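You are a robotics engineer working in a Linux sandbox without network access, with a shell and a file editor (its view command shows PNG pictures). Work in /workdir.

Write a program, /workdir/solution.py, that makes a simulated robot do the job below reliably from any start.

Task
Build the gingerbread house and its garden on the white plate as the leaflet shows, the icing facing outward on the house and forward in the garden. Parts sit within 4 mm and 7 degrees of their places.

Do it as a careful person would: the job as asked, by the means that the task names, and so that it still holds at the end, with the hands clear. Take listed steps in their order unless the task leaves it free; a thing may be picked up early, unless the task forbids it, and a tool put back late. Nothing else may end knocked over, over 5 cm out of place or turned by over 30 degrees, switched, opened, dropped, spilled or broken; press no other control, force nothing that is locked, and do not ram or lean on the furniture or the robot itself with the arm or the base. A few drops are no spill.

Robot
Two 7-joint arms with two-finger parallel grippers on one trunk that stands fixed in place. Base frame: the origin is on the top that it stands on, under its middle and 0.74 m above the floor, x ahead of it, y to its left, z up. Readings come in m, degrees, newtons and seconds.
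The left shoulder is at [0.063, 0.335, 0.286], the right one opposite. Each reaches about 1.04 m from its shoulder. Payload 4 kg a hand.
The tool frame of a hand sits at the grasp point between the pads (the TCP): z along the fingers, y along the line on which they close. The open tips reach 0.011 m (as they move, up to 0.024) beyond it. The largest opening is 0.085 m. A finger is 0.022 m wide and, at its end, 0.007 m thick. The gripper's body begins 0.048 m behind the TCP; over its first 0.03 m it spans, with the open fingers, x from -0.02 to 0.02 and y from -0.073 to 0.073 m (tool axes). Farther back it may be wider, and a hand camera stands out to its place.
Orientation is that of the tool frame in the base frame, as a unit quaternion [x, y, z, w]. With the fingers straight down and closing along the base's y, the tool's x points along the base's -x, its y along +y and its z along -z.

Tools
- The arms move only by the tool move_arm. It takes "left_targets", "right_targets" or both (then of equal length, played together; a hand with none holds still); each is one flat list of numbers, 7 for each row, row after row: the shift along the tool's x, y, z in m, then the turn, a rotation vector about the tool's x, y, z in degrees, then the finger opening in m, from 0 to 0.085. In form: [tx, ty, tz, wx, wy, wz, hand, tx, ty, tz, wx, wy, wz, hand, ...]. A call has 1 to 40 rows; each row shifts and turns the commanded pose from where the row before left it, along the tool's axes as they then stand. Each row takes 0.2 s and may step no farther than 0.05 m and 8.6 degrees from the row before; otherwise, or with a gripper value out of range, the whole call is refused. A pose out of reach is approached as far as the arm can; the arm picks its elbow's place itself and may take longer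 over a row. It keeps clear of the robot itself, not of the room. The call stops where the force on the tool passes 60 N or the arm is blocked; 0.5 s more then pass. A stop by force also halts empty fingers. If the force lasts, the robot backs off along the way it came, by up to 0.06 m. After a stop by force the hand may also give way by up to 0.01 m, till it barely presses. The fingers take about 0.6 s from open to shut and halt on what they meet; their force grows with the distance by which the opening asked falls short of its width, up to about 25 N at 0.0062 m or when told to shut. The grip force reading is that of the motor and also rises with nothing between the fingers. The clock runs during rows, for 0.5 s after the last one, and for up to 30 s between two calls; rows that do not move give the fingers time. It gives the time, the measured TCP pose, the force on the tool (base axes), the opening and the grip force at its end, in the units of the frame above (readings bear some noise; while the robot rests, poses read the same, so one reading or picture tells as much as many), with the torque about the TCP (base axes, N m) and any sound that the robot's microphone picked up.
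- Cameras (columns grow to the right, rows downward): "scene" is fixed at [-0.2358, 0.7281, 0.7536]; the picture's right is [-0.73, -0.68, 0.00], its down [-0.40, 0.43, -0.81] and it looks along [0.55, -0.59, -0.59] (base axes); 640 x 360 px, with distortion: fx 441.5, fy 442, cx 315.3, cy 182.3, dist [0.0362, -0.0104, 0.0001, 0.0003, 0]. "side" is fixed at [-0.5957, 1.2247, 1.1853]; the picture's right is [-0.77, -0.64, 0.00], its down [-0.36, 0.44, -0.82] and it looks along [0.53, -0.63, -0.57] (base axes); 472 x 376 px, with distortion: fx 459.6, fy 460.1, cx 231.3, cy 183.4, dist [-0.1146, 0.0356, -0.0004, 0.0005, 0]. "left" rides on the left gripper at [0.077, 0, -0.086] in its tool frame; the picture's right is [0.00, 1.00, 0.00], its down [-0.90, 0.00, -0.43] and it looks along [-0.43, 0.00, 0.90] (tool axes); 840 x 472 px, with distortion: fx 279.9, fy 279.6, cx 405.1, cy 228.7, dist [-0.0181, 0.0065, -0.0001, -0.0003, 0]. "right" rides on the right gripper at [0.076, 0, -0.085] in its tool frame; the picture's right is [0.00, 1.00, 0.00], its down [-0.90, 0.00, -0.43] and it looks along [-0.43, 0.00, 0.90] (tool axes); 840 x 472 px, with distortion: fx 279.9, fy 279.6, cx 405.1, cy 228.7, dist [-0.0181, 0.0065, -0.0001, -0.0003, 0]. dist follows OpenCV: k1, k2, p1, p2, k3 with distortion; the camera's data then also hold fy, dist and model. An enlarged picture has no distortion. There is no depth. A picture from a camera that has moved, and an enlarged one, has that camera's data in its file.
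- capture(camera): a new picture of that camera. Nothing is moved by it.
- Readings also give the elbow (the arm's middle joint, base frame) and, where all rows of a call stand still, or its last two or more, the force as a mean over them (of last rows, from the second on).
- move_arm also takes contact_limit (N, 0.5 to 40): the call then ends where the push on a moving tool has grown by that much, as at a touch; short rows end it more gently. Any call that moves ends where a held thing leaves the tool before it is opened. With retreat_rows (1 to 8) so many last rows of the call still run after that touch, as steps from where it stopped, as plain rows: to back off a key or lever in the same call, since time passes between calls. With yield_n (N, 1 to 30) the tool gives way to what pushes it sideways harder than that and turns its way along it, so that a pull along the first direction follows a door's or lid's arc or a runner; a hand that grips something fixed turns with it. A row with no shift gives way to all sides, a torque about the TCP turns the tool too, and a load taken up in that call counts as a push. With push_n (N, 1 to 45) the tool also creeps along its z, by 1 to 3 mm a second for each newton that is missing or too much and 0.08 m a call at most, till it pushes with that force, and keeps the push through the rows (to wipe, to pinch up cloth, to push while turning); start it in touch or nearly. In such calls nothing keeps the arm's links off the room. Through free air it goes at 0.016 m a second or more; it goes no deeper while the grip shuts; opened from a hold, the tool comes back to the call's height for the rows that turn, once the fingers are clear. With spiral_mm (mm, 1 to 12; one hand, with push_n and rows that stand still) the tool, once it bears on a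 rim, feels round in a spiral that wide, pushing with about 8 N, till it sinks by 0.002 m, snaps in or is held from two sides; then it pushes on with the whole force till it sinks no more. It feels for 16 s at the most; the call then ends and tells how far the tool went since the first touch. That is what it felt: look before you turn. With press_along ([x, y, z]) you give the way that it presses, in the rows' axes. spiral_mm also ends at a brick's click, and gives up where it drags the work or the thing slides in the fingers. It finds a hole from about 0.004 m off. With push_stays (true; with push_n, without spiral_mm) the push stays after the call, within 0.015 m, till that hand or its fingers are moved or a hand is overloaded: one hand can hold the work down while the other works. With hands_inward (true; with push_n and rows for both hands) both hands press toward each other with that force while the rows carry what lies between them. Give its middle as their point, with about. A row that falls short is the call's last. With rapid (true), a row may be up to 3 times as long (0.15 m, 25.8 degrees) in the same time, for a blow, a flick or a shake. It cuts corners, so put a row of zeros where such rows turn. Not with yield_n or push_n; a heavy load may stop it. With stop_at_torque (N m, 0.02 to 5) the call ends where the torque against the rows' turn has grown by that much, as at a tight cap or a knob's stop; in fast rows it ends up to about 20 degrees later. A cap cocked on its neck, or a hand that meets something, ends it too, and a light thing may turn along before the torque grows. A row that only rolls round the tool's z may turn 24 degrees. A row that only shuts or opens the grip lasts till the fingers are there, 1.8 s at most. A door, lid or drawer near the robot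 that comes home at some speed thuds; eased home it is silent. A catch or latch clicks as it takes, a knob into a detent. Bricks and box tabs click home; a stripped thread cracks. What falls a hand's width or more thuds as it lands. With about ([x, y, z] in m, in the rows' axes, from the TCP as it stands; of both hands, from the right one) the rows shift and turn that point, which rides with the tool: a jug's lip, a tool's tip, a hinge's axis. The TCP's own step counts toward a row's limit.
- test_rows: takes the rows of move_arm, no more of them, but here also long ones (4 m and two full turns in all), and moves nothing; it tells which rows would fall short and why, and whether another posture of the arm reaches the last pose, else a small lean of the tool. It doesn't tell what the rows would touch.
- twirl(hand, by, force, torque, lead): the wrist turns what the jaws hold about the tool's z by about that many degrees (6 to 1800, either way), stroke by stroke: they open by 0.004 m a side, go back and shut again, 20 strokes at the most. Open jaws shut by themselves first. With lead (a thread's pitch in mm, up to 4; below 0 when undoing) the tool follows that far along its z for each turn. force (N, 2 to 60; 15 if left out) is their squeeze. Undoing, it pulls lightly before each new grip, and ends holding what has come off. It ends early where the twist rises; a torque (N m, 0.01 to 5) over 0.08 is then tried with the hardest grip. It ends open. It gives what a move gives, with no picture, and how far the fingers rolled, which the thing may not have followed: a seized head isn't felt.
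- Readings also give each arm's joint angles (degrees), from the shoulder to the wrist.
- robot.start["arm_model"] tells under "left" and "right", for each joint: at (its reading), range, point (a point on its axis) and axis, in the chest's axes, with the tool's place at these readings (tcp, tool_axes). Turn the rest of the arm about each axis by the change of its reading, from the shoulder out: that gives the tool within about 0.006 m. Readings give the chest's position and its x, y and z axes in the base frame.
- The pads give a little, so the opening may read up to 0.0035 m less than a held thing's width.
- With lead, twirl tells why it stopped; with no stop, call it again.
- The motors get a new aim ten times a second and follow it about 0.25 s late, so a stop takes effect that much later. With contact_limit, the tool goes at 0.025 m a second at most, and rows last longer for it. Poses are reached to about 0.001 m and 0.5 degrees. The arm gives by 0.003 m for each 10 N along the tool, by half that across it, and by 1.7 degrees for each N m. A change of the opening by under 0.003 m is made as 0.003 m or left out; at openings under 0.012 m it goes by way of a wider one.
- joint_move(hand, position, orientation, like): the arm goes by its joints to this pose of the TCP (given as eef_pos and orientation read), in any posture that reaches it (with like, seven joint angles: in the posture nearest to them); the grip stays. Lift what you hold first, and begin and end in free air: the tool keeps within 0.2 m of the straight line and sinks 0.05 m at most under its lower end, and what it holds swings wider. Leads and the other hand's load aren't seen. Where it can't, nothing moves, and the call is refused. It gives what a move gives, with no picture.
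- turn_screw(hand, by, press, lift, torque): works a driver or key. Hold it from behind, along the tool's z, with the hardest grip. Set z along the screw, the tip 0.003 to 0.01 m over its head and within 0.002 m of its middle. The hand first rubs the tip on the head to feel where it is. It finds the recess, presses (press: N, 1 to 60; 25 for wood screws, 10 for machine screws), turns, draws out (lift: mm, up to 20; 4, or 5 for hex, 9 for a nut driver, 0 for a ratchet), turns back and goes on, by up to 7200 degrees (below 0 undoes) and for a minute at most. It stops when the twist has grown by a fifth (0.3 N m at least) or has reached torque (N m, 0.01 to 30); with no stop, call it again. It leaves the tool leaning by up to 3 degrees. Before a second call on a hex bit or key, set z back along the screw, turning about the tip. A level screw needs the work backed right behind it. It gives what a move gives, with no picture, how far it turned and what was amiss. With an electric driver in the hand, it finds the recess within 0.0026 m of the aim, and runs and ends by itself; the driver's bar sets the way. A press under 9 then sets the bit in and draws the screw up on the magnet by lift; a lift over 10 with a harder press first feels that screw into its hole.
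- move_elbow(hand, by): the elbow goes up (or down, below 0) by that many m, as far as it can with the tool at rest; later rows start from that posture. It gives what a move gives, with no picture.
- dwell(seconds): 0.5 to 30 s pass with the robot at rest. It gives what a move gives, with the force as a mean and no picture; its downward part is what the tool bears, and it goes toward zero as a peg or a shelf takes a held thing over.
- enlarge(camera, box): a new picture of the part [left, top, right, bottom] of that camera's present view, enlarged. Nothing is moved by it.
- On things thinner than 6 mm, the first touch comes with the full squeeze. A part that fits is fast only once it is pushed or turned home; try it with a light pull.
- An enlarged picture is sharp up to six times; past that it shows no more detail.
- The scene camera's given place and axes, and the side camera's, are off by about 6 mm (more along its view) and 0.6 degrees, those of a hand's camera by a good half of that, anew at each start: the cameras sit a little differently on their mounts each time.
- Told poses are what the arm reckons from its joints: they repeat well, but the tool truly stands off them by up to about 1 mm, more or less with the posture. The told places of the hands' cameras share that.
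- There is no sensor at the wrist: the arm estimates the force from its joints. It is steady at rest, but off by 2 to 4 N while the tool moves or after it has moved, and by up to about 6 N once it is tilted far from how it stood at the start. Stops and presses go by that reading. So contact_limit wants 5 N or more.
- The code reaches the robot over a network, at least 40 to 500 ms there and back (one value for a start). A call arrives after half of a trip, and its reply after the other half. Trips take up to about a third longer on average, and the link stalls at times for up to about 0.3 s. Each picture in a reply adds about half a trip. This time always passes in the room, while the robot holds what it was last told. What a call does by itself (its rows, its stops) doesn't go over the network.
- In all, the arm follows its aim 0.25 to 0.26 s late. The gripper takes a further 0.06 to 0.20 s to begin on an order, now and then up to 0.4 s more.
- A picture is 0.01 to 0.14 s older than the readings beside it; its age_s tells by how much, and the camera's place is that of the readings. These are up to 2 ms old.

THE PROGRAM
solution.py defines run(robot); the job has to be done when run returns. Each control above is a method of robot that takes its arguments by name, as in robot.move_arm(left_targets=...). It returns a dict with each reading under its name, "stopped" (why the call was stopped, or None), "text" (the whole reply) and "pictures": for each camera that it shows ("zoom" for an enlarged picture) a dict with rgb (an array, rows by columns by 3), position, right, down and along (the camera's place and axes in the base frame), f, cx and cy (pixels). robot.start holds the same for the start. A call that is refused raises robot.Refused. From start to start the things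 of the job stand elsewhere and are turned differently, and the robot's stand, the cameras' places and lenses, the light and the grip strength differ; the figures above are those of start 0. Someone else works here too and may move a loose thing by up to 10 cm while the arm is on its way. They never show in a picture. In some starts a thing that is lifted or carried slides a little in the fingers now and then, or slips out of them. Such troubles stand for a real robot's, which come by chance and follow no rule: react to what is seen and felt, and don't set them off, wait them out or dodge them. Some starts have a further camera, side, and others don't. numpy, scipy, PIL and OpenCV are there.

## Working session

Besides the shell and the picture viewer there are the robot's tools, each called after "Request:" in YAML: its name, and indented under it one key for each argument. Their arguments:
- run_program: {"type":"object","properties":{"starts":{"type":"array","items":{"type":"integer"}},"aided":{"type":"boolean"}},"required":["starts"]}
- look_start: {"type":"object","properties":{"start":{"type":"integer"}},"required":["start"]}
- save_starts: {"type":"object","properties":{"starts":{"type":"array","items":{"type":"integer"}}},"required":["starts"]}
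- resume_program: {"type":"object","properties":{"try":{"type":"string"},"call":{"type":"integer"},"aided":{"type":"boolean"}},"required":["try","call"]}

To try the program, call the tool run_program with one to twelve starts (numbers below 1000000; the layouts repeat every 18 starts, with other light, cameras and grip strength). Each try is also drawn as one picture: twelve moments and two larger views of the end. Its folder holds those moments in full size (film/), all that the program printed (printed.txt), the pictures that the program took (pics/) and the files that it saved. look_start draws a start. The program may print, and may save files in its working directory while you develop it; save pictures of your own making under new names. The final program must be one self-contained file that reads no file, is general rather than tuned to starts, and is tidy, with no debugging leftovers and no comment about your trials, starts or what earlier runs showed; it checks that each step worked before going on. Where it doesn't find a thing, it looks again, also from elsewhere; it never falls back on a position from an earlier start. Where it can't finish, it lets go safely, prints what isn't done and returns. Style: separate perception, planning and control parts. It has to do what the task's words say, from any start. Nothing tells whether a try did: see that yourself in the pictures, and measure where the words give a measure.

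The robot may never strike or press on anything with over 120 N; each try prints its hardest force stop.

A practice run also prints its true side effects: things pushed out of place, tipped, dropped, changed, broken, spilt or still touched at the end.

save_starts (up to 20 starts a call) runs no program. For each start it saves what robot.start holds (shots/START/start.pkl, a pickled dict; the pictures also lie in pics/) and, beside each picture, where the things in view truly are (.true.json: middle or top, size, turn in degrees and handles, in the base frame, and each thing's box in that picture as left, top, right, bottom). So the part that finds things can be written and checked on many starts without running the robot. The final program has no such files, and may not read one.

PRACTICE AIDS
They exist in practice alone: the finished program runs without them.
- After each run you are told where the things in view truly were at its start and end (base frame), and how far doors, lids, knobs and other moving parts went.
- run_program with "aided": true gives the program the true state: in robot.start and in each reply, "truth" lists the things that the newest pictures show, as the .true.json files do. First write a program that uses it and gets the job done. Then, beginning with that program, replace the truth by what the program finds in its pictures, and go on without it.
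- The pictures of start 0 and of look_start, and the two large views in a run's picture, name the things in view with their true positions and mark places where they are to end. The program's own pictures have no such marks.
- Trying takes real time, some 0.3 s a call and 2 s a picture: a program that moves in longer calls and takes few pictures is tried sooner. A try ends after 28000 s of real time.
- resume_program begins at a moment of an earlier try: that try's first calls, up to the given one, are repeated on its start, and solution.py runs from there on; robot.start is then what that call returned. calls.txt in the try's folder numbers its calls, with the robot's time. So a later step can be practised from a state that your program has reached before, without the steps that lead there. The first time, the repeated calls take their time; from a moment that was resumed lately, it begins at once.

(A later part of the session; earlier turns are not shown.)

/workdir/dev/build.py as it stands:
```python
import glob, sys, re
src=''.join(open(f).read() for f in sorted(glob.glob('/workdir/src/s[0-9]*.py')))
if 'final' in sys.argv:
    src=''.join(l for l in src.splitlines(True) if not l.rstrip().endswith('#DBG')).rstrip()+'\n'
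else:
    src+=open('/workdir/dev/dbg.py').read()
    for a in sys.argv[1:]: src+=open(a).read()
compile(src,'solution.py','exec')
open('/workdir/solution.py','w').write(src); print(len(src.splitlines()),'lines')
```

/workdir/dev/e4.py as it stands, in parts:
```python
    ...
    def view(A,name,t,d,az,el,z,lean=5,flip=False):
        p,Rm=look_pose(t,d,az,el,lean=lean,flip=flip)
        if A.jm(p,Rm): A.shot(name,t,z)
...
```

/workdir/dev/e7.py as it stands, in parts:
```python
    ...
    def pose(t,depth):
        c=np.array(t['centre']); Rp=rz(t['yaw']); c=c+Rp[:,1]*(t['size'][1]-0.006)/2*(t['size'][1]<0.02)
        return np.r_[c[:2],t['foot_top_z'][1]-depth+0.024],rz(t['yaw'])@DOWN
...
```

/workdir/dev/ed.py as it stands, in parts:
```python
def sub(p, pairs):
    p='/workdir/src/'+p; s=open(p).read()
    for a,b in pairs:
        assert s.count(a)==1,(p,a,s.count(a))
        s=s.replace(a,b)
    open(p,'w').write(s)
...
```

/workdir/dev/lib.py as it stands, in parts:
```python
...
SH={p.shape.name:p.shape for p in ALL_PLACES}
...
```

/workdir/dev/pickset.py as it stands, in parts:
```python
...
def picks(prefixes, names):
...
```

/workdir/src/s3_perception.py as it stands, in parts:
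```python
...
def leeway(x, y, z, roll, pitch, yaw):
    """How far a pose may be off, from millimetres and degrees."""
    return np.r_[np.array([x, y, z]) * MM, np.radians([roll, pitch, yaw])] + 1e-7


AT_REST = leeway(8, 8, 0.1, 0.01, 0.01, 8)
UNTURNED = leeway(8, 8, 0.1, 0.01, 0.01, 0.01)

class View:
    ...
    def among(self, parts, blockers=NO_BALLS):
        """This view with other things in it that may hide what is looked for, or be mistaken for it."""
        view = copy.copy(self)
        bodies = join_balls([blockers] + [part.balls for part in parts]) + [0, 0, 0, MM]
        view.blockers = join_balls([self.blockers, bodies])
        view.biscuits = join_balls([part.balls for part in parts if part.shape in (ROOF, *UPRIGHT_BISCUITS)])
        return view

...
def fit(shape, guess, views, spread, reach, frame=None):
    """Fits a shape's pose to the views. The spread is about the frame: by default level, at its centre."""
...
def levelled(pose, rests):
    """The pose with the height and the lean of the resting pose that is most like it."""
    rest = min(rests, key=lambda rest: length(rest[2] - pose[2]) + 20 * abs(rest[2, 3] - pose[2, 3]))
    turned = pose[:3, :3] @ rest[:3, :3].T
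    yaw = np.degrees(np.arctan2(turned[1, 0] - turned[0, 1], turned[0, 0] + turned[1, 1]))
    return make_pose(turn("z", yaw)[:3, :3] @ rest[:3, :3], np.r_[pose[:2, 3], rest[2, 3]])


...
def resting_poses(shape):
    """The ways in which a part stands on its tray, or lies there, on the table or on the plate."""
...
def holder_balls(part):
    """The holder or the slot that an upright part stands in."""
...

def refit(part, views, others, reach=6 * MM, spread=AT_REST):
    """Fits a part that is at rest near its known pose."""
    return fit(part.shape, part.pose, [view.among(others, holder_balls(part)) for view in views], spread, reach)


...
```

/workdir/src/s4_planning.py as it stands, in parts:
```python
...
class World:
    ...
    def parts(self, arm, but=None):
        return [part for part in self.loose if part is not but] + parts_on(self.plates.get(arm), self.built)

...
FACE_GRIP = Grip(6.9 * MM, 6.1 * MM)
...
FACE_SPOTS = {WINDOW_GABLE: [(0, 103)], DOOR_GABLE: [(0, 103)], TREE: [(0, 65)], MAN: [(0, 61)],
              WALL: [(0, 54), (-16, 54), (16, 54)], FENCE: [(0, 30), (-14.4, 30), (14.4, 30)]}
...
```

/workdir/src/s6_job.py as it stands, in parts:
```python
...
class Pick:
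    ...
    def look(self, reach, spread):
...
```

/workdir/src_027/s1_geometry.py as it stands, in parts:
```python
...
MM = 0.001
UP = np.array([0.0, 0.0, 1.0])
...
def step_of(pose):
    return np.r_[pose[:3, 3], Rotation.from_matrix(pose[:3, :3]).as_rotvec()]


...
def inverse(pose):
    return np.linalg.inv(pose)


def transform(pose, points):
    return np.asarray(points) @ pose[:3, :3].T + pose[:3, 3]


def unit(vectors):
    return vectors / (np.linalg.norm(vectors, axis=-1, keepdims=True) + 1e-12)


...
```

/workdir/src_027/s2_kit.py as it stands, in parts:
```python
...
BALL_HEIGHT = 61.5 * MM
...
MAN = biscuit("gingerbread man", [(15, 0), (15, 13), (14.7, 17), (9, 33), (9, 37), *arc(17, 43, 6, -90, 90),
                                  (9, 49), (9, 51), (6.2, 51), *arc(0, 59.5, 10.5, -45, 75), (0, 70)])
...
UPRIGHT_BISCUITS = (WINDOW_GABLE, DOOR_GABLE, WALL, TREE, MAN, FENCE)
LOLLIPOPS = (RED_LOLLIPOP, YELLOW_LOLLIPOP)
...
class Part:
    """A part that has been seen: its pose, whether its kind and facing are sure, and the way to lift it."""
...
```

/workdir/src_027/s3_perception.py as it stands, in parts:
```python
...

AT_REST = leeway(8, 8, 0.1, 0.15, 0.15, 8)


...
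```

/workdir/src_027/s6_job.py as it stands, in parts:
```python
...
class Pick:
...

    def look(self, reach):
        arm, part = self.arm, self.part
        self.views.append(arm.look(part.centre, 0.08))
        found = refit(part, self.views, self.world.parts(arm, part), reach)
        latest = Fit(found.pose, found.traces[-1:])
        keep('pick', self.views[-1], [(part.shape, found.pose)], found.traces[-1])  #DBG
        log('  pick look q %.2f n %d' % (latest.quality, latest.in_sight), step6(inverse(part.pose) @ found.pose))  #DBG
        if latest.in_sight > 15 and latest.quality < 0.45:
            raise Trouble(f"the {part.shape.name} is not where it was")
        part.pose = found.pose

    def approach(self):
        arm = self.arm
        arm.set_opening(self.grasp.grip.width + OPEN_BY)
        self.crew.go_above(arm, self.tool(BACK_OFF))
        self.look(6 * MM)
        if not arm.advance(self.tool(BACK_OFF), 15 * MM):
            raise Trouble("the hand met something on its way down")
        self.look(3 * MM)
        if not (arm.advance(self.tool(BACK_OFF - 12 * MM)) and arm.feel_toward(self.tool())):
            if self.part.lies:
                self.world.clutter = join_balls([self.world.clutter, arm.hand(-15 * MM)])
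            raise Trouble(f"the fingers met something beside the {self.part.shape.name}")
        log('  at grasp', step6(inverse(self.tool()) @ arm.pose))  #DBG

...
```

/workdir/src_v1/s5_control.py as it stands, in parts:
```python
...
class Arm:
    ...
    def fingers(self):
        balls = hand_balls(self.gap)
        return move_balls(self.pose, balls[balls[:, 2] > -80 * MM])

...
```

View /workdir/v/a.png

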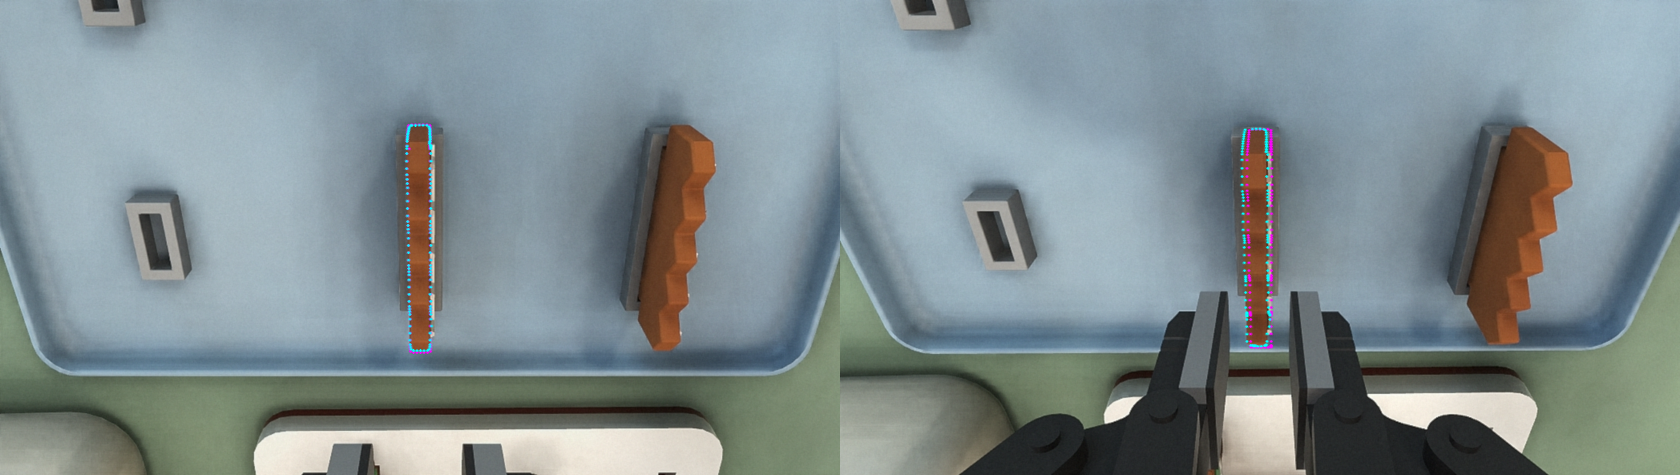

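```bash
cd /workdir/dev && cat > pickfit4.py <<'EOF'
from pickset import *
R={}
for d,name,vs,survey,found in picks(['017','018'],list(SH)):
    shape=SH[name]; lv=levelled(survey,resting_poses(shape))
    if abs(survey[2,3]-lv[2,3])>2*MM: continue
    part=Part(shape,lv)
    a=refit(part,vs[:1],[],6*MM,AT_REST); part.pose=a.pose
    face=shape in UPRIGHT_BISCUITS and shape is not MAN
    b=refit(part,vs[1:],[],3*MM,UNTURNED if face else AT_REST); old=vs[1].items[0][1]
    spot=[0,0,FACE_SPOTS[shape][0][1]*MM] if shape in FACE_SPOTS else [0,0,BALL_HEIGHT] if shape in LOLLIPOPS else [0,0,0]
    inv=inverse(vs[1].pose)
    dv=(transform(b.pose,spot)-transform(old,spot))/MM
    side=unit(vs[1].pose[:3,0]*[1,1,0]); fw=np.cross(UP,side)
    turned=np.degrees(step_of(b.pose@inverse(old))[5])
    R.setdefault(name,[]).append([dv@side,dv@fw,turned,b.quality,b.in_sight])
for k,v in R.items():
    v=np.array(v); print('%-16s'%k,len(v),'side/fwd/yaw mean',v.mean(0)[:3],'sd',v.std(0)[:3],'max',np.abs(v).max(0)[:3],'lowest q',np.sort(v[:,3])[:3],'n',np.sort(v[:,4])[:3])
EOF
python3 pickfit4.py
```

```text
window gable     24 side/fwd/yaw mean [ 0.02 -0.1   0.01] sd [0.09 0.24 0.06] max [0.24 0.66 0.13] lowest q [0.8  0.84 0.85] n [132. 132. 134.]
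side wall        48 side/fwd/yaw mean [-0.01 -0.08 -0.02] sd [0.1  0.56 0.06] max [0.33 3.08 0.22] lowest q [0.69 0.77 0.78] n [94. 94. 94.]
door gable       24 side/fwd/yaw mean [-0.02 -0.11  0.01] sd [0.11 0.22 0.06] max [0.38 0.5  0.17] lowest q [0.84 0.85 0.85] n [132. 132. 200.]
roof             49 side/fwd/yaw mean [-0.14  0.13 -0.01] sd [0.82 0.65 0.12] max [5.7  4.5  0.76] lowest q [0.38 0.94 0.96] n [166. 173. 174.]
candy stick      24 side/fwd/yaw mean [-0.05 -0.17  0.  ] sd [0.08 0.23 0.04] max [0.18 0.94 0.11] lowest q [0.79 0.81 0.81] n [162. 162. 162.]
tree             48 side/fwd/yaw mean [-0.01  0.09  0.01] sd [0.19 0.37 0.77] max [0.62 1.41 1.88] lowest q [0.66 0.68 0.71] n [86. 86. 86.]
yellow lollipop  25 side/fwd/yaw mean [-0.04  0.05 -0.13] sd [0.24 0.51 2.02] max [0.57 2.1  6.54] lowest q [0.54 0.56 0.62] n [48. 48. 48.]
red lollipop     45 side/fwd/yaw mean [-0.01 -0.19 -0.18] sd [0.2  0.74 1.46] max [0.58 2.9  6.39] lowest q [0.53 0.55 0.58] n [49. 76. 77.]
fence            42 side/fwd/yaw mean [-0.09 -0.03 -0.07] sd [0.15 0.24 0.23] max [0.59 0.8  1.28] lowest q [0.88 0.92 0.92] n [76. 76. 76.]
gingerbread man  21 side/fwd/yaw mean [-0.    0.03 -0.04] sd [0.11 0.12 0.09] max [0.27 0.32 0.27] lowest q [0.87 0.88 0.89] n [74. 75. 75.]
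```

```bash
cd /workdir/dev && cp ../src_027/s3_perception.py ../src_027/s6_job.py ../src/ && python3 - <<'EOF'
from ed import *
sub('s3_perception.py',[("AT_REST = leeway(8, 8, 0.1, 0.15, 0.15, 8)\n","AT_REST = leeway(8, 8, 0.1, 0.01, 0.01, 8)\n"),
('''def refit(part, views, others, reach=6 * MM, spread=AT_REST):
    """Fits a part that is at rest near its known pose."""
    return fit(part.shape, part.pose, [view.among(others, holder_balls(part)) for view in views], spread, reach)
''','''def refit(part, views, others, reach=6 * MM, spread=AT_REST, frame=None):
    """Fits a part that is at rest near its known pose."""
    views = [view.among(others, holder_balls(part)) for view in views]
    return fit(part.shape, part.pose, views, spread, reach, frame)
''')])
sub('s6_job.py',[
('''    def look(self, reach):
        arm, part = self.arm, self.part
        self.views.append(arm.look(part.centre, 0.08))
        found = refit(part, self.views, self.world.parts(arm, part), reach)
''','''    def look(self, reach, edge_on=False):
        """Fits the part anew. Edge-on and from close by, a biscuit shows well only where it is across the fingers."""
        part, others = self.part, self.world.parts(self.arm, self.part)
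        self.views.append(self.arm.look(part.centre, 0.08))
        if edge_on:
            found = refit(part, self.views[-1:], others, reach, leeway(0, 8, 0, 0, 0, 0), part.pose)
        else:
            found = refit(part, self.views, others, reach)
'''),
("self.look(3 * MM)","self.look(3 * MM, edge_on=self.grasp.grip is FACE_GRIP)"),
])
EOF
cat > pickfit5.py <<'EOF'
from pickset import *
R={}
for d,name,vs,survey,found in picks(['017','018'],['tree','fence','side wall','window gable','door gable']):
    shape=SH[name]; lv=levelled(survey,resting_poses(shape))
    if abs(survey[2,3]-lv[2,3])>2*MM: continue
    part=Part(shape,lv)
    a=refit(part,vs[:1],[],6*MM,AT_REST); part.pose=a.pose
    b=refit(part,vs[1:],[],3*MM,leeway(0,8,0,0,0,0),part.pose); old=vs[1].items[0][1]
    dv=transform(inverse(old)@b.pose,[0,0,FACE_SPOTS[shape][0][1]*MM])/MM
    R.setdefault(name,[]).append([dv[0],dv[1],b.quality])
for k,v in R.items():
    v=np.array(v); print('%-16s'%k,len(v),'x/y mean',v.mean(0)[:2],'sd',v.std(0)[:2],'max',np.abs(v).max(0)[:2],'lowest q',np.sort(v[:,2])[:4])
EOF
python3 pickfit5.py; timeout 300 python3 dry.py 9 | tail -3; diff -r ../src ../src_027 | grep '^<' | wc -l
```

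```text
window gable     24 x/y mean [ 0.28 -0.02] sd [0.46 0.09] max [1.48 0.24] lowest q [0.8  0.84 0.84 0.84]
side wall        48 x/y mean [-0.03 -0.03] sd [0.14 0.1 ] max [0.43 0.31] lowest q [0.7  0.74 0.75 0.78]
door gable       24 x/y mean [-0.01 -0.01] sd [0.24 0.11] max [0.61 0.39] lowest q [0.85 0.86 0.86 0.87]
tree             48 x/y mean [0.09 0.02] sd [0.76 0.18] max [1.89 0.53] lowest q [0.63 0.65 0.66 0.71]
fence            42 x/y mean [-0.01  0.03] sd [0.11 0.17] max [0.44 0.59] lowest q [0.88 0.88 0.88 0.89]
9 wiL1.2 (33,48) siR1.8 (26,38) siL3.8 (26,38) doL0.3 (26,38) roR4.1 (33,58) roR4.1 (26,28) caR3.1 (26,28) trR0.1 (26,38) trR0.2 (26,38) yeL0.2 (26,38) staging 12.7 [8.4  8.78 8.83 8.87] reR4.8 reR8.4 (26,38) feL2.7 (33,48) feR3.0 (33,28) giR1.1 (33,28) END [] | sim 1010 calls 488 pics 195 cpu 124
18
```

```bash
cd /workdir && mkdir -p src_033 && cp src/*.py src_033/ && python3 dev/build.py
```

```text
2146 lines
```

Request:
run_program:
  starts: [109,110,111,112,113,114,115,116,117,118,119,120]

```text
start 109: the program ran to its end; ended at 1287 s after 686 calls; force stops 0; side effects: none; picture: runs/033_start109/film.png
truly, at the start (base frame, m): building plate middle [0.283, -0.033, 0.008], turned -180.0 degrees; door gable middle [0.368, 0.334, 0.063], turned -90.0 degrees; window gable middle [0.443, 0.334, 0.063], turned -90.0 degrees; side wall biscuit middle [0.299, 0.334, 0.037], turned -90.0 degrees; side wall biscuit middle [0.234, 0.334, 0.037], turned -90.0 degrees; biscuit tree middle [0.423, -0.257, 0.043], turned -85.0 degrees; biscuit tree middle [0.43, -0.342, 0.043], turned -85.0 degrees; gingerbread man middle [0.437, -0.427, 0.04], turned -85.0 degrees; biscuit fence middle [0.245, -0.277, 0.026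], turned -85.0 degrees; biscuit fence middle [0.33, -0.27, 0.026], turned -85.0 degrees; roof biscuit middle [0.411, 0.199, 0.016], turned -90.0 degrees; roof biscuit middle [0.267, 0.199, 0.016], turned -90.0 degrees; candy stick middle [0.305, -0.448, 0.021], turned -85.0 degrees; red lollipop middle [0.314, -0.408, 0.014], turned 141.0 degrees; yellow lollipop middle [0.263, -0.376, 0.042], turned -85.0 degrees; yellow t-shirt middle [0.589, -0.02, 0.04], its own corners (two of the hem, then the upper outer ends) [[0.508, -0.015, 0.007], [0.584, 0.003, 0.006], [0.605, -0.118, 0.006], [0.528, 0.053, 0.008]], the middle of its top edge [0.681, -0.073, 0.007], 17% lying open
truly, at the end (base frame, m): building plate middle [0.283, -0.033, 0.008], turned -180.0 degrees; door gable middle [0.283, -0.013, 0.063], turned -180.0 degrees; window gable middle [0.283, -0.109, 0.063], turned 0.0 degrees; side wall biscuit middle [0.329, -0.061, 0.037], turned 90.0 degrees; side wall biscuit middle [0.236, -0.061, 0.037], turned -90.0 degrees; biscuit tree middle [0.379, -0.081, 0.043], turned -180.0 degrees; biscuit tree middle [0.187, -0.082, 0.043], turned -180.0 degrees; gingerbread man middle [0.282, 0.046, 0.04], turned -180.0 degrees; biscuit fence middle [0.209, 0.045, 0.026], turned -180.0 degrees; biscuit fence middle [0.355, 0.045, 0.026], turned -180.0 degrees; roof biscuit middle [0.321, -0.061, 0.099], turned -180.0 degrees; roof biscuit middle [0.245, -0.061, 0.099], turned 0.0 degrees; candy stick middle [0.283, -0.061, 0.126], turned 0.0 degrees; red lollipop middle [0.381, -0.012, 0.042], turned -115.0 degrees; yellow lollipop middle [0.184, -0.013, 0.042], turned 47.0 degrees; leaflet middle [0.59, 0.36, 0.133], turned -90.0 degrees
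The house and its garden are built.

start 110: the program ran to its end; ended at 1264 s after 742 calls; force stops 0; side effects: none; picture: runs/033_start110/film.png
truly, at the start (base frame, m): building plate middle [0.262, -0.007, 0.008], turned -86.0 degrees; door gable middle [0.368, 0.384, 0.063], turned -90.0 degrees; window gable middle [0.443, 0.384, 0.063], turned -90.0 degrees; side wall biscuit middle [0.299, 0.384, 0.037], turned -90.0 degrees; side wall biscuit middle [0.234, 0.384, 0.037], turned -90.0 degrees; biscuit tree middle [0.407, -0.244, 0.043], turned -98.0 degrees; biscuit tree middle [0.395, -0.329, 0.043], turned -98.0 degrees; gingerbread man middle [0.382, -0.413, 0.04], turned -98.0 degrees; biscuit fence middle [0.23, -0.223, 0.026], turned -98.0 degrees; biscuit fence middle [0.314, -0.236, 0.026], turned -98.0 degrees; roof biscuit middle [0.411, 0.249, 0.016], turned -90.0 degrees; roof biscuit middle [0.267, 0.249, 0.016], turned -90.0 degrees; candy stick middle [0.249, -0.403, 0.021], turned -98.0 degrees; red lollipop middle [0.258, -0.36, 0.014], turned 82.0 degrees; yellow lollipop middle [0.225, -0.324, 0.042], turned -98.0 degrees; yellow t-shirt middle [0.589, 0.03, 0.04], its own corners (two of the hem, then the upper outer ends) [[0.508, 0.035, 0.007], [0.584, 0.053, 0.006], [0.605, -0.068, 0.006], [0.528, 0.103, 0.008]], the middle of its top edge [0.681, -0.023, 0.007], 17% lying open
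truly, at the end (base frame, m): building plate middle [0.262, -0.007, 0.008], turned -86.0 degrees; door gable middle [0.242, -0.008, 0.063], turned -86.0 degrees; window gable middle [0.338, -0.002, 0.063], turned 94.0 degrees; side wall biscuit middle [0.293, -0.051, 0.037], turned 4.0 degrees; side wall biscuit middle [0.287, 0.041, 0.037], turned -176.0 degrees; biscuit tree middle [0.304, 0.092, 0.043], turned -86.0 degrees; biscuit tree middle [0.317, -0.099, 0.043], turned -86.0 degrees; gingerbread man middle [0.183, -0.012, 0.04], turned -86.0 degrees; biscuit fence middle [0.189, -0.084, 0.026], turned -86.0 degrees; biscuit fence middle [0.179, 0.061, 0.026], turned -87.0 degrees; roof biscuit middle [0.292, -0.043, 0.099], turned 94.0 degrees; roof biscuit middle [0.287, 0.033, 0.099], turned -86.0 degrees; candy stick middle [0.289, -0.005, 0.126], turned -86.0 degrees; red lollipop middle [0.236, 0.09, 0.042], turned 69.0 degrees; yellow lollipop middle [0.25, -0.104, 0.042], turned -91.0 degrees; leaflet middle [0.594, 0.413, 0.133], turned -91.0 degrees
The house and its garden are built.

start 111: the program ran to its end; ended at 2164 s after 947 calls; force stops 0; side effects: none; picture: runs/033_start111/film.png
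truly, at the start (base frame, m): building plate middle [0.268, 0.021, 0.008], turned 7.0 degrees; door gable middle [0.368, 0.384, 0.063], turned -90.0 degrees; window gable middle [0.443, 0.384, 0.063], turned -90.0 degrees; side wall biscuit middle [0.299, 0.384, 0.037], turned -90.0 degrees; side wall biscuit middle [0.234, 0.384, 0.037], turned -90.0 degrees; biscuit tree middle [0.405, -0.252, 0.043], turned -98.0 degrees; biscuit tree middle [0.393, -0.336, 0.043], turned -98.0 degrees; gingerbread man middle [0.382, -0.421, 0.04], turned -98.0 degrees; biscuit fence middle [0.227, -0.233, 0.026], turned -98.0 degrees; biscuit fence middle [0.312, -0.244, 0.026], turned -98.0 degrees; roof biscuit middle [0.411, 0.249, 0.016], turned -90.0 degrees; roof biscuit middle [0.267, 0.249, 0.016], turned -90.0 degrees; candy stick middle [0.248, -0.412, 0.021], turned -98.0 degrees; red lollipop middle [0.277, -0.369, 0.014], turned -17.0 degrees; yellow lollipop middle [0.224, -0.333, 0.042], turned -98.0 degrees; yellow t-shirt middle [0.589, 0.03, 0.04], its own corners (two of the hem, then the upper outer ends) [[0.508, 0.035, 0.007], [0.584, 0.053, 0.006], [0.605, -0.068, 0.006], [0.528, 0.103, 0.008]], the middle of its top edge [0.681, -0.023, 0.007], 17% lying open
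truly, at the end (base frame, m): building plate middle [0.268, 0.022, 0.008], turned 6.0 degrees; door gable middle [0.27, 0.002, 0.063], turned 6.0 degrees; window gable middle [0.26, 0.097, 0.063], turned -174.0 degrees; side wall biscuit middle [0.311, 0.055, 0.037], turned 96.0 degrees; side wall biscuit middle [0.219, 0.045, 0.037], turned -84.0 degrees; biscuit tree middle [0.167, 0.06, 0.043], turned 6.0 degrees; biscuit tree middle [0.358, 0.08, 0.043], turned 6.0 degrees; gingerbread man middle [0.277, -0.057, 0.04], turned 6.0 degrees; biscuit fence middle [0.204, -0.064, 0.026], turned 7.0 degrees; biscuit fence middle [0.349, -0.048, 0.026], turned 6.0 degrees; roof biscuit middle [0.227, 0.046, 0.099], turned 6.0 degrees; roof biscuit middle [0.303, 0.054, 0.099], turned -174.0 degrees; candy stick middle [0.265, 0.049, 0.126], turned 6.0 degrees; red lollipop middle [0.173, -0.009, 0.042], turned -139.0 degrees; yellow lollipop middle [0.366, 0.015, 0.042], turned -113.0 degrees; leaflet middle [0.601, 0.413, 0.133], turned -91.0 degrees
Setback: the roof is not where it was
The house and its garden are built.

start 112: the program ran to its end; ended at 1547 s after 818 calls; force stops 0; side effects: none; picture: runs/033_start112/film.png
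truly, at the start (base frame, m): building plate middle [0.309, -0.017, 0.008], turned -87.0 degrees; door gable middle [0.368, 0.384, 0.063], turned -90.0 degrees; window gable middle [0.443, 0.384, 0.063], turned -90.0 degrees; side wall biscuit middle [0.299, 0.384, 0.037], turned -90.0 degrees; side wall biscuit middle [0.234, 0.384, 0.037], turned -90.0 degrees; biscuit tree middle [0.394, -0.231, 0.043], turned -91.0 degrees; biscuit tree middle [0.393, -0.316, 0.043], turned -91.0 degrees; gingerbread man middle [0.393, -0.401, 0.04], turned -91.0 degrees; biscuit fence middle [0.215, -0.234, 0.026], turned -91.0 degrees; biscuit fence middle [0.3, -0.235, 0.026], turned -91.0 degrees; roof biscuit middle [0.411, 0.249, 0.016], turned -90.0 degrees; roof biscuit middle [0.267, 0.249, 0.016], turned -90.0 degrees; candy stick middle [0.259, -0.409, 0.021], turned -91.0 degrees; red lollipop middle [0.331, -0.34, 0.014], turned -19.0 degrees; yellow lollipop middle [0.224, -0.334, 0.042], turned -91.0 degrees; yellow t-shirt middle [0.589, 0.03, 0.04], its own corners (two of the hem, then the upper outer ends) [[0.508, 0.035, 0.007], [0.584, 0.053, 0.006], [0.605, -0.068, 0.006], [0.528, 0.103, 0.008]], the middle of its top edge [0.681, -0.023, 0.007], 17% lying open
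truly, at the end (base frame, m): building plate middle [0.309, -0.017, 0.008], turned -87.0 degrees; door gable middle [0.289, -0.018, 0.063], turned -87.0 degrees; window gable middle [0.385, -0.014, 0.063], turned 93.0 degrees; side wall biscuit middle [0.34, -0.063, 0.037], turned 3.0 degrees; side wall biscuit middle [0.335, 0.03, 0.037], turned -178.0 degrees; biscuit tree middle [0.353, 0.08, 0.043], turned -87.0 degrees; biscuit tree middle [0.362, -0.111, 0.043], turned -87.0 degrees; gingerbread man middle [0.23, -0.022, 0.04], turned -87.0 degrees; biscuit fence middle [0.234, -0.094, 0.026], turned -87.0 degrees; biscuit fence middle [0.228, 0.052, 0.026], turned -87.0 degrees; roof biscuit middle [0.336, 0.022, 0.099], turned -87.0 degrees; roof biscuit middle [0.339, -0.054, 0.099], turned 93.0 degrees; candy stick middle [0.338, -0.016, 0.126], turned -87.0 degrees; red lollipop middle [0.287, 0.08, 0.042], turned -38.0 degrees; yellow lollipop middle [0.294, -0.116, 0.042], turned 133.0 degrees; leaflet middle [0.59, 0.41, 0.133], turned -90.0 degrees
The house and its garden are built.

start 113: the program ran to its end; ended at 1568 s after 785 calls; force stops 0; side effects: none; picture: runs/033_start113/film.png
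truly, at the start (base frame, m): building plate middle [0.317, 0.014, 0.008], turned -91.0 degrees; door gable middle [0.368, 0.384, 0.063], turned -90.0 degrees; window gable middle [0.443, 0.384, 0.063], turned -90.0 degrees; side wall biscuit middle [0.299, 0.384, 0.037], turned -90.0 degrees; side wall biscuit middle [0.234, 0.384, 0.037], turned -90.0 degrees; biscuit tree middle [0.419, -0.26, 0.043], turned -103.0 degrees; biscuit tree middle [0.4, -0.343, 0.043], turned -103.0 degrees; gingerbread man middle [0.382, -0.426, 0.04], turned -103.0 degrees; biscuit fence middle [0.243, -0.226, 0.026], turned -103.0 degrees; biscuit fence middle [0.326, -0.245, 0.026], turned -103.0 degrees; roof biscuit middle [0.411, 0.249, 0.016], turned -90.0 degrees; roof biscuit middle [0.267, 0.249, 0.016], turned -90.0 degrees; candy stick middle [0.249, -0.407, 0.021], turned -103.0 degrees; red lollipop middle [0.287, -0.263, 0.014], turned 24.0 degrees; yellow lollipop middle [0.231, -0.326, 0.042], turned -103.0 degrees; yellow t-shirt middle [0.589, 0.03, 0.04], its own corners (two of the hem, then the upper outer ends) [[0.508, 0.035, 0.007], [0.584, 0.053, 0.006], [0.605, -0.068, 0.006], [0.528, 0.103, 0.008]], the middle of its top edge [0.681, -0.023, 0.007], 17% lying open
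truly, at the end (base frame, m): building plate middle [0.317, 0.014, 0.008], turned -91.0 degrees; door gable middle [0.297, 0.014, 0.063], turned -91.0 degrees; window gable middle [0.393, 0.013, 0.063], turned 89.0 degrees; side wall biscuit middle [0.345, -0.033, 0.037], turned -1.0 degrees; side wall biscuit middle [0.346, 0.06, 0.037], turned 179.0 degrees; biscuit tree middle [0.367, 0.109, 0.043], turned -91.0 degrees; biscuit tree middle [0.365, -0.083, 0.043], turned -91.0 degrees; gingerbread man middle [0.238, 0.015, 0.04], turned -90.0 degrees; biscuit fence middle [0.238, -0.058, 0.026], turned -91.0 degrees; biscuit fence middle [0.24, 0.087, 0.026], turned -90.0 degrees; roof biscuit middle [0.345, 0.051, 0.099], turned -90.0 degrees; roof biscuit middle [0.345, -0.025, 0.099], turned 90.0 degrees; candy stick middle [0.345, 0.013, 0.126], turned -90.0 degrees; red lollipop middle [0.296, 0.11, 0.042], turned 175.0 degrees; yellow lollipop middle [0.293, -0.085, 0.042], turned -144.0 degrees; leaflet middle [0.59, 0.41, 0.133], turned -90.0 degrees
The house and its garden are built.

start 114: the program ran to its end; ended at 1406 s after 724 calls; force stops 0; side effects: none; picture: runs/033_start114/film.png
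truly, at the start (base frame, m): building plate middle [0.299, -0.039, 0.008], turned -2.0 degrees; door gable middle [0.368, 0.334, 0.063], turned -90.0 degrees; window gable middle [0.443, 0.334, 0.063], turned -90.0 degrees; side wall biscuit middle [0.299, 0.334, 0.037], turned -90.0 degrees; side wall biscuit middle [0.234, 0.334, 0.037], turned -90.0 degrees; biscuit tree middle [0.391, -0.259, 0.043], turned -89.0 degrees; biscuit tree middle [0.392, -0.344, 0.043], turned -89.0 degrees; gingerbread man middle [0.393, -0.429, 0.04], turned -89.0 degrees; biscuit fence middle [0.213, -0.266, 0.026], turned -89.0 degrees; biscuit fence middle [0.298, -0.265, 0.026], turned -89.0 degrees; roof biscuit middle [0.411, 0.199, 0.016], turned -90.0 degrees; roof biscuit middle [0.267, 0.199, 0.016], turned -90.0 degrees; candy stick middle [0.259, -0.44, 0.021], turned -89.0 degrees; red lollipop middle [0.265, -0.4, 0.014], turned 99.0 degrees; yellow lollipop middle [0.224, -0.366, 0.042], turned -89.0 degrees; yellow t-shirt middle [0.589, -0.02, 0.04], its own corners (two of the hem, then the upper outer ends) [[0.508, -0.015, 0.007], [0.584, 0.003, 0.006], [0.605, -0.118, 0.006], [0.528, 0.053, 0.008]], the middle of its top edge [0.681, -0.073, 0.007], 17% lying open
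truly, at the end (base frame, m): building plate middle [0.299, -0.039, 0.008], turned -2.0 degrees; door gable middle [0.298, -0.059, 0.063], turned -2.0 degrees; window gable middle [0.302, 0.037, 0.063], turned 178.0 degrees; side wall biscuit middle [0.254, -0.009, 0.037], turned -92.0 degrees; side wall biscuit middle [0.347, -0.013, 0.037], turned 88.0 degrees; biscuit tree middle [0.205, 0.013, 0.043], turned -2.0 degrees; biscuit tree middle [0.397, 0.006, 0.043], turned -2.0 degrees; gingerbread man middle [0.296, -0.118, 0.04], turned -2.0 degrees; biscuit fence middle [0.223, -0.114, 0.026], turned -2.0 degrees; biscuit fence middle [0.369, -0.12, 0.026], turned -2.0 degrees; roof biscuit middle [0.262, -0.009, 0.099], turned -2.0 degrees; roof biscuit middle [0.338, -0.013, 0.099], turned -2.0 degrees; candy stick middle [0.3, -0.011, 0.126], turned -2.0 degrees; red lollipop middle [0.201, -0.056, 0.042], turned 31.0 degrees; yellow lollipop middle [0.396, -0.063, 0.042], turned -142.0 degrees; leaflet middle [0.59, 0.36, 0.133], turned -90.0 degrees
The house and its garden are built.

start 115: the program ran to its end; ended at 1606 s after 801 calls; force stops 0; side effects: none; picture: runs/033_start115/film.png
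truly, at the start (base frame, m): building plate middle [0.264, -0.049, 0.008], turned -91.0 degrees; door gable middle [0.318, 0.334, 0.063], turned -90.0 degrees; window gable middle [0.393, 0.334, 0.063], turned -90.0 degrees; side wall biscuit middle [0.249, 0.334, 0.037], turned -90.0 degrees; side wall biscuit middle [0.184, 0.334, 0.037], turned -90.0 degrees; biscuit tree middle [0.38, -0.26, 0.043], turned -92.0 degrees; biscuit tree middle [0.377, -0.345, 0.043], turned -92.0 degrees; gingerbread man middle [0.375, -0.43, 0.04], turned -92.0 degrees; biscuit fence middle [0.201, -0.26, 0.026], turned -92.0 degrees; biscuit fence middle [0.286, -0.262, 0.026], turned -92.0 degrees; roof biscuit middle [0.361, 0.199, 0.016], turned -90.0 degrees; roof biscuit middle [0.217, 0.199, 0.016], turned -90.0 degrees; candy stick middle [0.241, -0.436, 0.021], turned -92.0 degrees; red lollipop middle [0.34, -0.295, 0.014], turned 62.0 degrees; yellow lollipop middle [0.208, -0.36, 0.042], turned -92.0 degrees; yellow t-shirt middle [0.539, -0.02, 0.04], its own corners (two of the hem, then the upper outer ends) [[0.458, -0.015, 0.007], [0.534, 0.003, 0.006], [0.555, -0.118, 0.006], [0.478, 0.053, 0.008]], the middle of its top edge [0.631, -0.073, 0.007], 17% lying open
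truly, at the end (base frame, m): building plate middle [0.264, -0.049, 0.008], turned -91.0 degrees; door gable middle [0.244, -0.048, 0.063], turned -91.0 degrees; window gable middle [0.34, -0.05, 0.063], turned 89.0 degrees; side wall biscuit middle [0.291, -0.096, 0.037], turned -2.0 degrees; side wall biscuit middle [0.293, -0.003, 0.037], turned 179.0 degrees; biscuit tree middle [0.31, -0.145, 0.043], turned -91.0 degrees; biscuit tree middle [0.315, 0.047, 0.043], turned -91.0 degrees; gingerbread man middle [0.185, -0.047, 0.04], turned -91.0 degrees; biscuit fence middle [0.187, 0.026, 0.026], turned -91.0 degrees; biscuit fence middle [0.185, -0.12, 0.026], turned -91.0 degrees; roof biscuit middle [0.293, -0.011, 0.099], turned -91.0 degrees; roof biscuit middle [0.291, -0.087, 0.099], turned 89.0 degrees; candy stick middle [0.292, -0.049, 0.126], turned -91.0 degrees; red lollipop middle [0.246, 0.049, 0.042], turned -43.0 degrees; yellow lollipop middle [0.242, -0.146, 0.042], turned 142.0 degrees; leaflet middle [0.54, 0.36, 0.133], turned -90.0 degrees
The house and its garden are built.

start 116: the program ran to its end; ended at 1661 s after 790 calls; force stops 0; side effects: none; picture: runs/033_start116/film.png
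truly, at the start (base frame, m): building plate middle [0.228, -0.002, 0.008], turned 103.0 degrees; door gable middle [0.368, 0.384, 0.063], turned -90.0 degrees; window gable middle [0.443, 0.384, 0.063], turned -90.0 degrees; side wall biscuit middle [0.299, 0.384, 0.037], turned -90.0 degrees; side wall biscuit middle [0.234, 0.384, 0.037], turned -90.0 degrees; biscuit tree middle [0.385, -0.233, 0.043], turned -88.0 degrees; biscuit tree middle [0.388, -0.318, 0.043], turned -88.0 degrees; gingerbread man middle [0.391, -0.403, 0.04], turned -88.0 degrees; biscuit fence middle [0.206, -0.245, 0.026], turned -88.0 degrees; biscuit fence middle [0.291, -0.242, 0.026], turned -88.0 degrees; roof biscuit middle [0.411, 0.249, 0.016], turned -90.0 degrees; roof biscuit middle [0.267, 0.249, 0.016], turned -90.0 degrees; candy stick middle [0.258, -0.418, 0.021], turned -88.0 degrees; red lollipop middle [0.318, -0.336, 0.014], turned 180.0 degrees; yellow lollipop middle [0.22, -0.345, 0.042], turned -88.0 degrees; yellow t-shirt middle [0.589, 0.03, 0.04], its own corners (two of the hem, then the upper outer ends) [[0.508, 0.035, 0.007], [0.584, 0.053, 0.006], [0.605, -0.068, 0.006], [0.528, 0.103, 0.008]], the middle of its top edge [0.681, -0.023, 0.007], 17% lying open
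truly, at the end (base frame, m): building plate middle [0.229, -0.002, 0.008], turned 103.0 degrees; door gable middle [0.248, 0.002, 0.063], turned 103.0 degrees; window gable middle [0.155, -0.02, 0.063], turned -77.0 degrees; side wall biscuit middle [0.191, 0.037, 0.037], turned -167.0 degrees; side wall biscuit middle [0.212, -0.053, 0.037], turned 13.0 degrees; biscuit tree middle [0.203, -0.107, 0.043], turned 102.0 degrees; biscuit tree middle [0.159, 0.081, 0.043], turned 103.0 degrees; gingerbread man middle [0.306, 0.016, 0.04], turned 104.0 degrees; biscuit fence middle [0.322, -0.055, 0.026], turned 103.0 degrees; biscuit fence middle [0.288, 0.086, 0.026], turned 103.0 degrees; roof biscuit middle [0.21, -0.046, 0.099], turned 103.0 degrees; roof biscuit middle [0.192, 0.028, 0.099], turned -77.0 degrees; candy stick middle [0.202, -0.009, 0.126], turned -77.0 degrees; red lollipop middle [0.271, -0.093, 0.042], turned -51.0 degrees; yellow lollipop middle [0.226, 0.098, 0.042], turned -115.0 degrees; leaflet middle [0.59, 0.41, 0.133], turned -90.0 degrees
The house and its garden are built.

start 117: the program ran to its end; ended at 1601 s after 933 calls; force stops 0; side effects: none; picture: runs/033_start117/film.png
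truly, at the start (base frame, m): building plate middle [0.275, 0.008, 0.008], turned -82.0 degrees; door gable middle [0.368, 0.384, 0.063], turned -90.0 degrees; window gable middle [0.443, 0.384, 0.063], turned -90.0 degrees; side wall biscuit middle [0.299, 0.384, 0.037], turned -90.0 degrees; side wall biscuit middle [0.234, 0.384, 0.037], turned -90.0 degrees; biscuit tree middle [0.403, -0.212, 0.043], turned -91.0 degrees; biscuit tree middle [0.401, -0.297, 0.043], turned -91.0 degrees; gingerbread man middle [0.4, -0.382, 0.04], turned -91.0 degrees; biscuit fence middle [0.224, -0.214, 0.026], turned -91.0 degrees; biscuit fence middle [0.309, -0.215, 0.026], turned -91.0 degrees; roof biscuit middle [0.411, 0.249, 0.016], turned -90.0 degrees; roof biscuit middle [0.267, 0.249, 0.016], turned -90.0 degrees; candy stick middle [0.266, -0.39, 0.021], turned -91.0 degrees; red lollipop middle [0.369, -0.26, 0.014], turned -77.0 degrees; yellow lollipop middle [0.232, -0.314, 0.042], turned -91.0 degrees; yellow t-shirt middle [0.589, 0.03, 0.04], its own corners (two of the hem, then the upper outer ends) [[0.508, 0.035, 0.007], [0.584, 0.053, 0.006], [0.605, -0.068, 0.006], [0.528, 0.103, 0.008]], the middle of its top edge [0.681, -0.023, 0.007], 17% lying open
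truly, at the end (base frame, m): building plate middle [0.275, 0.008, 0.008], turned -82.0 degrees; door gable middle [0.255, 0.005, 0.063], turned -82.0 degrees; window gable middle [0.35, 0.018, 0.063], turned 98.0 degrees; side wall biscuit middle [0.309, -0.035, 0.037], turned 8.0 degrees; side wall biscuit middle [0.296, 0.058, 0.037], turned -172.0 degrees; biscuit tree middle [0.31, 0.11, 0.043], turned -82.0 degrees; biscuit tree middle [0.336, -0.08, 0.043], turned -82.0 degrees; gingerbread man middle [0.196, -0.004, 0.04], turned -82.0 degrees; biscuit fence middle [0.208, -0.076, 0.026], turned -82.0 degrees; biscuit fence middle [0.187, 0.068, 0.026], turned -82.0 degrees; roof biscuit middle [0.297, 0.049, 0.099], turned -82.0 degrees; roof biscuit middle [0.308, -0.026, 0.099], turned 98.0 degrees; candy stick middle [0.303, 0.011, 0.126], turned -82.0 degrees; red lollipop middle [0.243, 0.103, 0.042], turned -33.0 degrees; yellow lollipop middle [0.269, -0.092, 0.042], turned -79.0 degrees; leaflet middle [0.59, 0.41, 0.133], turned -90.0 degrees
The house and its garden are built.

start 118: the program ran to its end; ended at 1394 s after 784 calls; force stops 0; side effects: none; picture: runs/033_start118/film.png
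truly, at the start (base frame, m): building plate middle [0.23, -0.028, 0.008], turned 91.0 degrees; door gable middle [0.318, 0.334, 0.063], turned -90.0 degrees; window gable middle [0.393, 0.334, 0.063], turned -90.0 degrees; side wall biscuit middle [0.249, 0.334, 0.037], turned -90.0 degrees; side wall biscuit middle [0.184, 0.334, 0.037], turned -90.0 degrees; biscuit tree middle [0.383, -0.281, 0.043], turned -94.0 degrees; biscuit tree middle [0.377, -0.366, 0.043], turned -94.0 degrees; gingerbread man middle [0.372, -0.45, 0.04], turned -94.0 degrees; biscuit fence middle [0.204, -0.274, 0.026], turned -94.0 degrees; biscuit fence middle [0.289, -0.28, 0.026], turned -94.0 degrees; roof biscuit middle [0.361, 0.199, 0.016], turned -90.0 degrees; roof biscuit middle [0.217, 0.199, 0.016], turned -90.0 degrees; candy stick middle [0.238, -0.452, 0.021], turned -94.0 degrees; red lollipop middle [0.253, -0.3, 0.014], turned -148.0 degrees; yellow lollipop middle [0.208, -0.375, 0.042], turned -94.0 degrees; yellow t-shirt middle [0.539, -0.02, 0.04], its own corners (two of the hem, then the upper outer ends) [[0.458, -0.015, 0.007], [0.534, 0.003, 0.006], [0.555, -0.118, 0.006], [0.478, 0.053, 0.008]], the middle of its top edge [0.631, -0.073, 0.007], 17% lying open
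truly, at the end (base frame, m): building plate middle [0.23, -0.028, 0.008], turned 91.0 degrees; door gable middle [0.25, -0.028, 0.063], turned 91.0 degrees; window gable middle [0.154, -0.029, 0.063], turned -89.0 degrees; side wall biscuit middle [0.201, 0.018, 0.037], turned -179.0 degrees; side wall biscuit middle [0.203, -0.075, 0.037], turned 1.0 degrees; biscuit tree middle [0.183, -0.125, 0.043], turned 91.0 degrees; biscuit tree middle [0.18, 0.067, 0.043], turned 91.0 degrees; gingerbread man middle [0.309, -0.026, 0.04], turned 91.0 degrees; biscuit fence middle [0.309, -0.1, 0.026], turned 91.0 degrees; biscuit fence middle [0.307, 0.046, 0.026], turned 91.0 degrees; roof biscuit middle [0.202, -0.067, 0.099], turned 91.0 degrees; roof biscuit middle [0.201, 0.009, 0.099], turned -89.0 degrees; candy stick middle [0.202, -0.029, 0.126], turned -89.0 degrees; red lollipop middle [0.254, -0.127, 0.042], turned 110.0 degrees; yellow lollipop middle [0.248, 0.07, 0.042], turned -118.0 degrees; leaflet middle [0.547, 0.356, 0.133], turned -90.0 degrees
The house and its garden are built.

start 119: the program ran to its end; ended at 1935 s after 955 calls; force stops 0; side effects: none; picture: runs/033_start119/film.png
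truly, at the start (base frame, m): building plate middle [0.211, -0.05, 0.008], turned 102.0 degrees; door gable middle [0.318, 0.334, 0.063], turned -90.0 degrees; window gable middle [0.393, 0.334, 0.063], turned -90.0 degrees; side wall biscuit middle [0.249, 0.334, 0.037], turned -90.0 degrees; side wall biscuit middle [0.184, 0.334, 0.037], turned -90.0 degrees; biscuit tree middle [0.381, -0.274, 0.043], turned -90.0 degrees; biscuit tree middle [0.38, -0.359, 0.043], turned -90.0 degrees; gingerbread man middle [0.38, -0.444, 0.04], turned -90.0 degrees; biscuit fence middle [0.202, -0.278, 0.026], turned -90.0 degrees; biscuit fence middle [0.287, -0.278, 0.026], turned -90.0 degrees; roof biscuit middle [0.361, 0.199, 0.016], turned -90.0 degrees; roof biscuit middle [0.217, 0.199, 0.016], turned -90.0 degrees; candy stick middle [0.246, -0.453, 0.021], turned -90.0 degrees; red lollipop middle [0.341, -0.355, 0.014], turned 138.0 degrees; yellow lollipop middle [0.211, -0.378, 0.042], turned -90.0 degrees; yellow t-shirt middle [0.539, -0.02, 0.04], its own corners (two of the hem, then the upper outer ends) [[0.458, -0.015, 0.007], [0.534, 0.003, 0.006], [0.555, -0.118, 0.006], [0.478, 0.053, 0.008]], the middle of its top edge [0.631, -0.073, 0.007], 17% lying open
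truly, at the end (base frame, m): building plate middle [0.211, -0.05, 0.008], turned 102.0 degrees; door gable middle [0.231, -0.045, 0.063], turned 102.0 degrees; window gable middle [0.137, -0.066, 0.063], turned -78.0 degrees; side wall biscuit middle [0.174, -0.01, 0.037], turned -167.0 degrees; side wall biscuit middle [0.193, -0.101, 0.037], turned 12.0 degrees; biscuit tree middle [0.184, -0.154, 0.043], turned 102.0 degrees; biscuit tree middle [0.144, 0.034, 0.043], turned 102.0 degrees; gingerbread man middle [0.289, -0.033, 0.04], turned 102.0 degrees; biscuit fence middle [0.303, -0.105, 0.026], turned 102.0 degrees; biscuit fence middle [0.272, 0.038, 0.026], turned 102.0 degrees; roof biscuit middle [0.192, -0.093, 0.099], turned 102.0 degrees; roof biscuit middle [0.176, -0.018, 0.099], turned -78.0 degrees; candy stick middle [0.185, -0.055, 0.126], turned -78.0 degrees; red lollipop middle [0.249, -0.141, 0.042], turned -83.0 degrees; yellow lollipop middle [0.208, 0.049, 0.042], turned -111.0 degrees; leaflet middle [0.54, 0.36, 0.133], turned -90.0 degrees
Setback: the fingers did not get hold of the roof
The house and its garden are built.

start 120: the program ran to its end; ended at 1575 s after 792 calls; force stops 0; side effects: none; picture: runs/033_start120/film.png
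truly, at the start (base frame, m): building plate middle [0.324, -0.04, 0.008], turned -98.0 degrees; door gable middle [0.368, 0.334, 0.063], turned -90.0 degrees; window gable middle [0.443, 0.334, 0.063], turned -90.0 degrees; side wall biscuit middle [0.299, 0.334, 0.037], turned -90.0 degrees; side wall biscuit middle [0.234, 0.334, 0.037], turned -90.0 degrees; biscuit tree middle [0.41, -0.264, 0.043], turned -87.0 degrees; biscuit tree middle [0.414, -0.349, 0.043], turned -87.0 degrees; gingerbread man middle [0.418, -0.434, 0.04], turned -87.0 degrees; biscuit fence middle [0.232, -0.277, 0.026], turned -87.0 degrees; biscuit fence middle [0.316, -0.273, 0.026], turned -87.0 degrees; roof biscuit middle [0.411, 0.199, 0.016], turned -90.0 degrees; roof biscuit middle [0.267, 0.199, 0.016], turned -90.0 degrees; candy stick middle [0.284, -0.45, 0.021], turned -87.0 degrees; red lollipop middle [0.368, -0.377, 0.014], turned 72.0 degrees; yellow lollipop middle [0.246, -0.376, 0.042], turned -87.0 degrees; yellow t-shirt middle [0.589, -0.02, 0.04], its own corners (two of the hem, then the upper outer ends) [[0.508, -0.015, 0.007], [0.584, 0.003, 0.006], [0.605, -0.118, 0.006], [0.528, 0.053, 0.008]], the middle of its top edge [0.681, -0.073, 0.007], 17% lying open
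truly, at the end (base frame, m): building plate middle [0.324, -0.04, 0.008], turned -98.0 degrees; door gable middle [0.305, -0.037, 0.063], turned -99.0 degrees; window gable middle [0.399, -0.051, 0.063], turned 81.0 degrees; side wall biscuit middle [0.359, 0.002, 0.037], turned 172.0 degrees; side wall biscuit middle [0.346, -0.09, 0.037], turned -8.0 degrees; biscuit tree middle [0.386, 0.048, 0.043], turned -98.0 degrees; biscuit tree middle [0.358, -0.142, 0.043], turned -99.0 degrees; gingerbread man middle [0.245, -0.029, 0.04], turned -98.0 degrees; biscuit fence middle [0.237, -0.101, 0.026], turned -98.0 degrees; biscuit fence middle [0.258, 0.044, 0.026], turned -98.0 degrees; roof biscuit middle [0.346, -0.082, 0.099], turned 81.0 degrees; roof biscuit middle [0.358, -0.006, 0.099], turned -99.0 degrees; candy stick middle [0.352, -0.044, 0.126], turned -99.0 degrees; red lollipop middle [0.319, 0.06, 0.042], turned -12.0 degrees; yellow lollipop middle [0.292, -0.136, 0.042], turned 112.0 degrees
The house and its garden are built.
```

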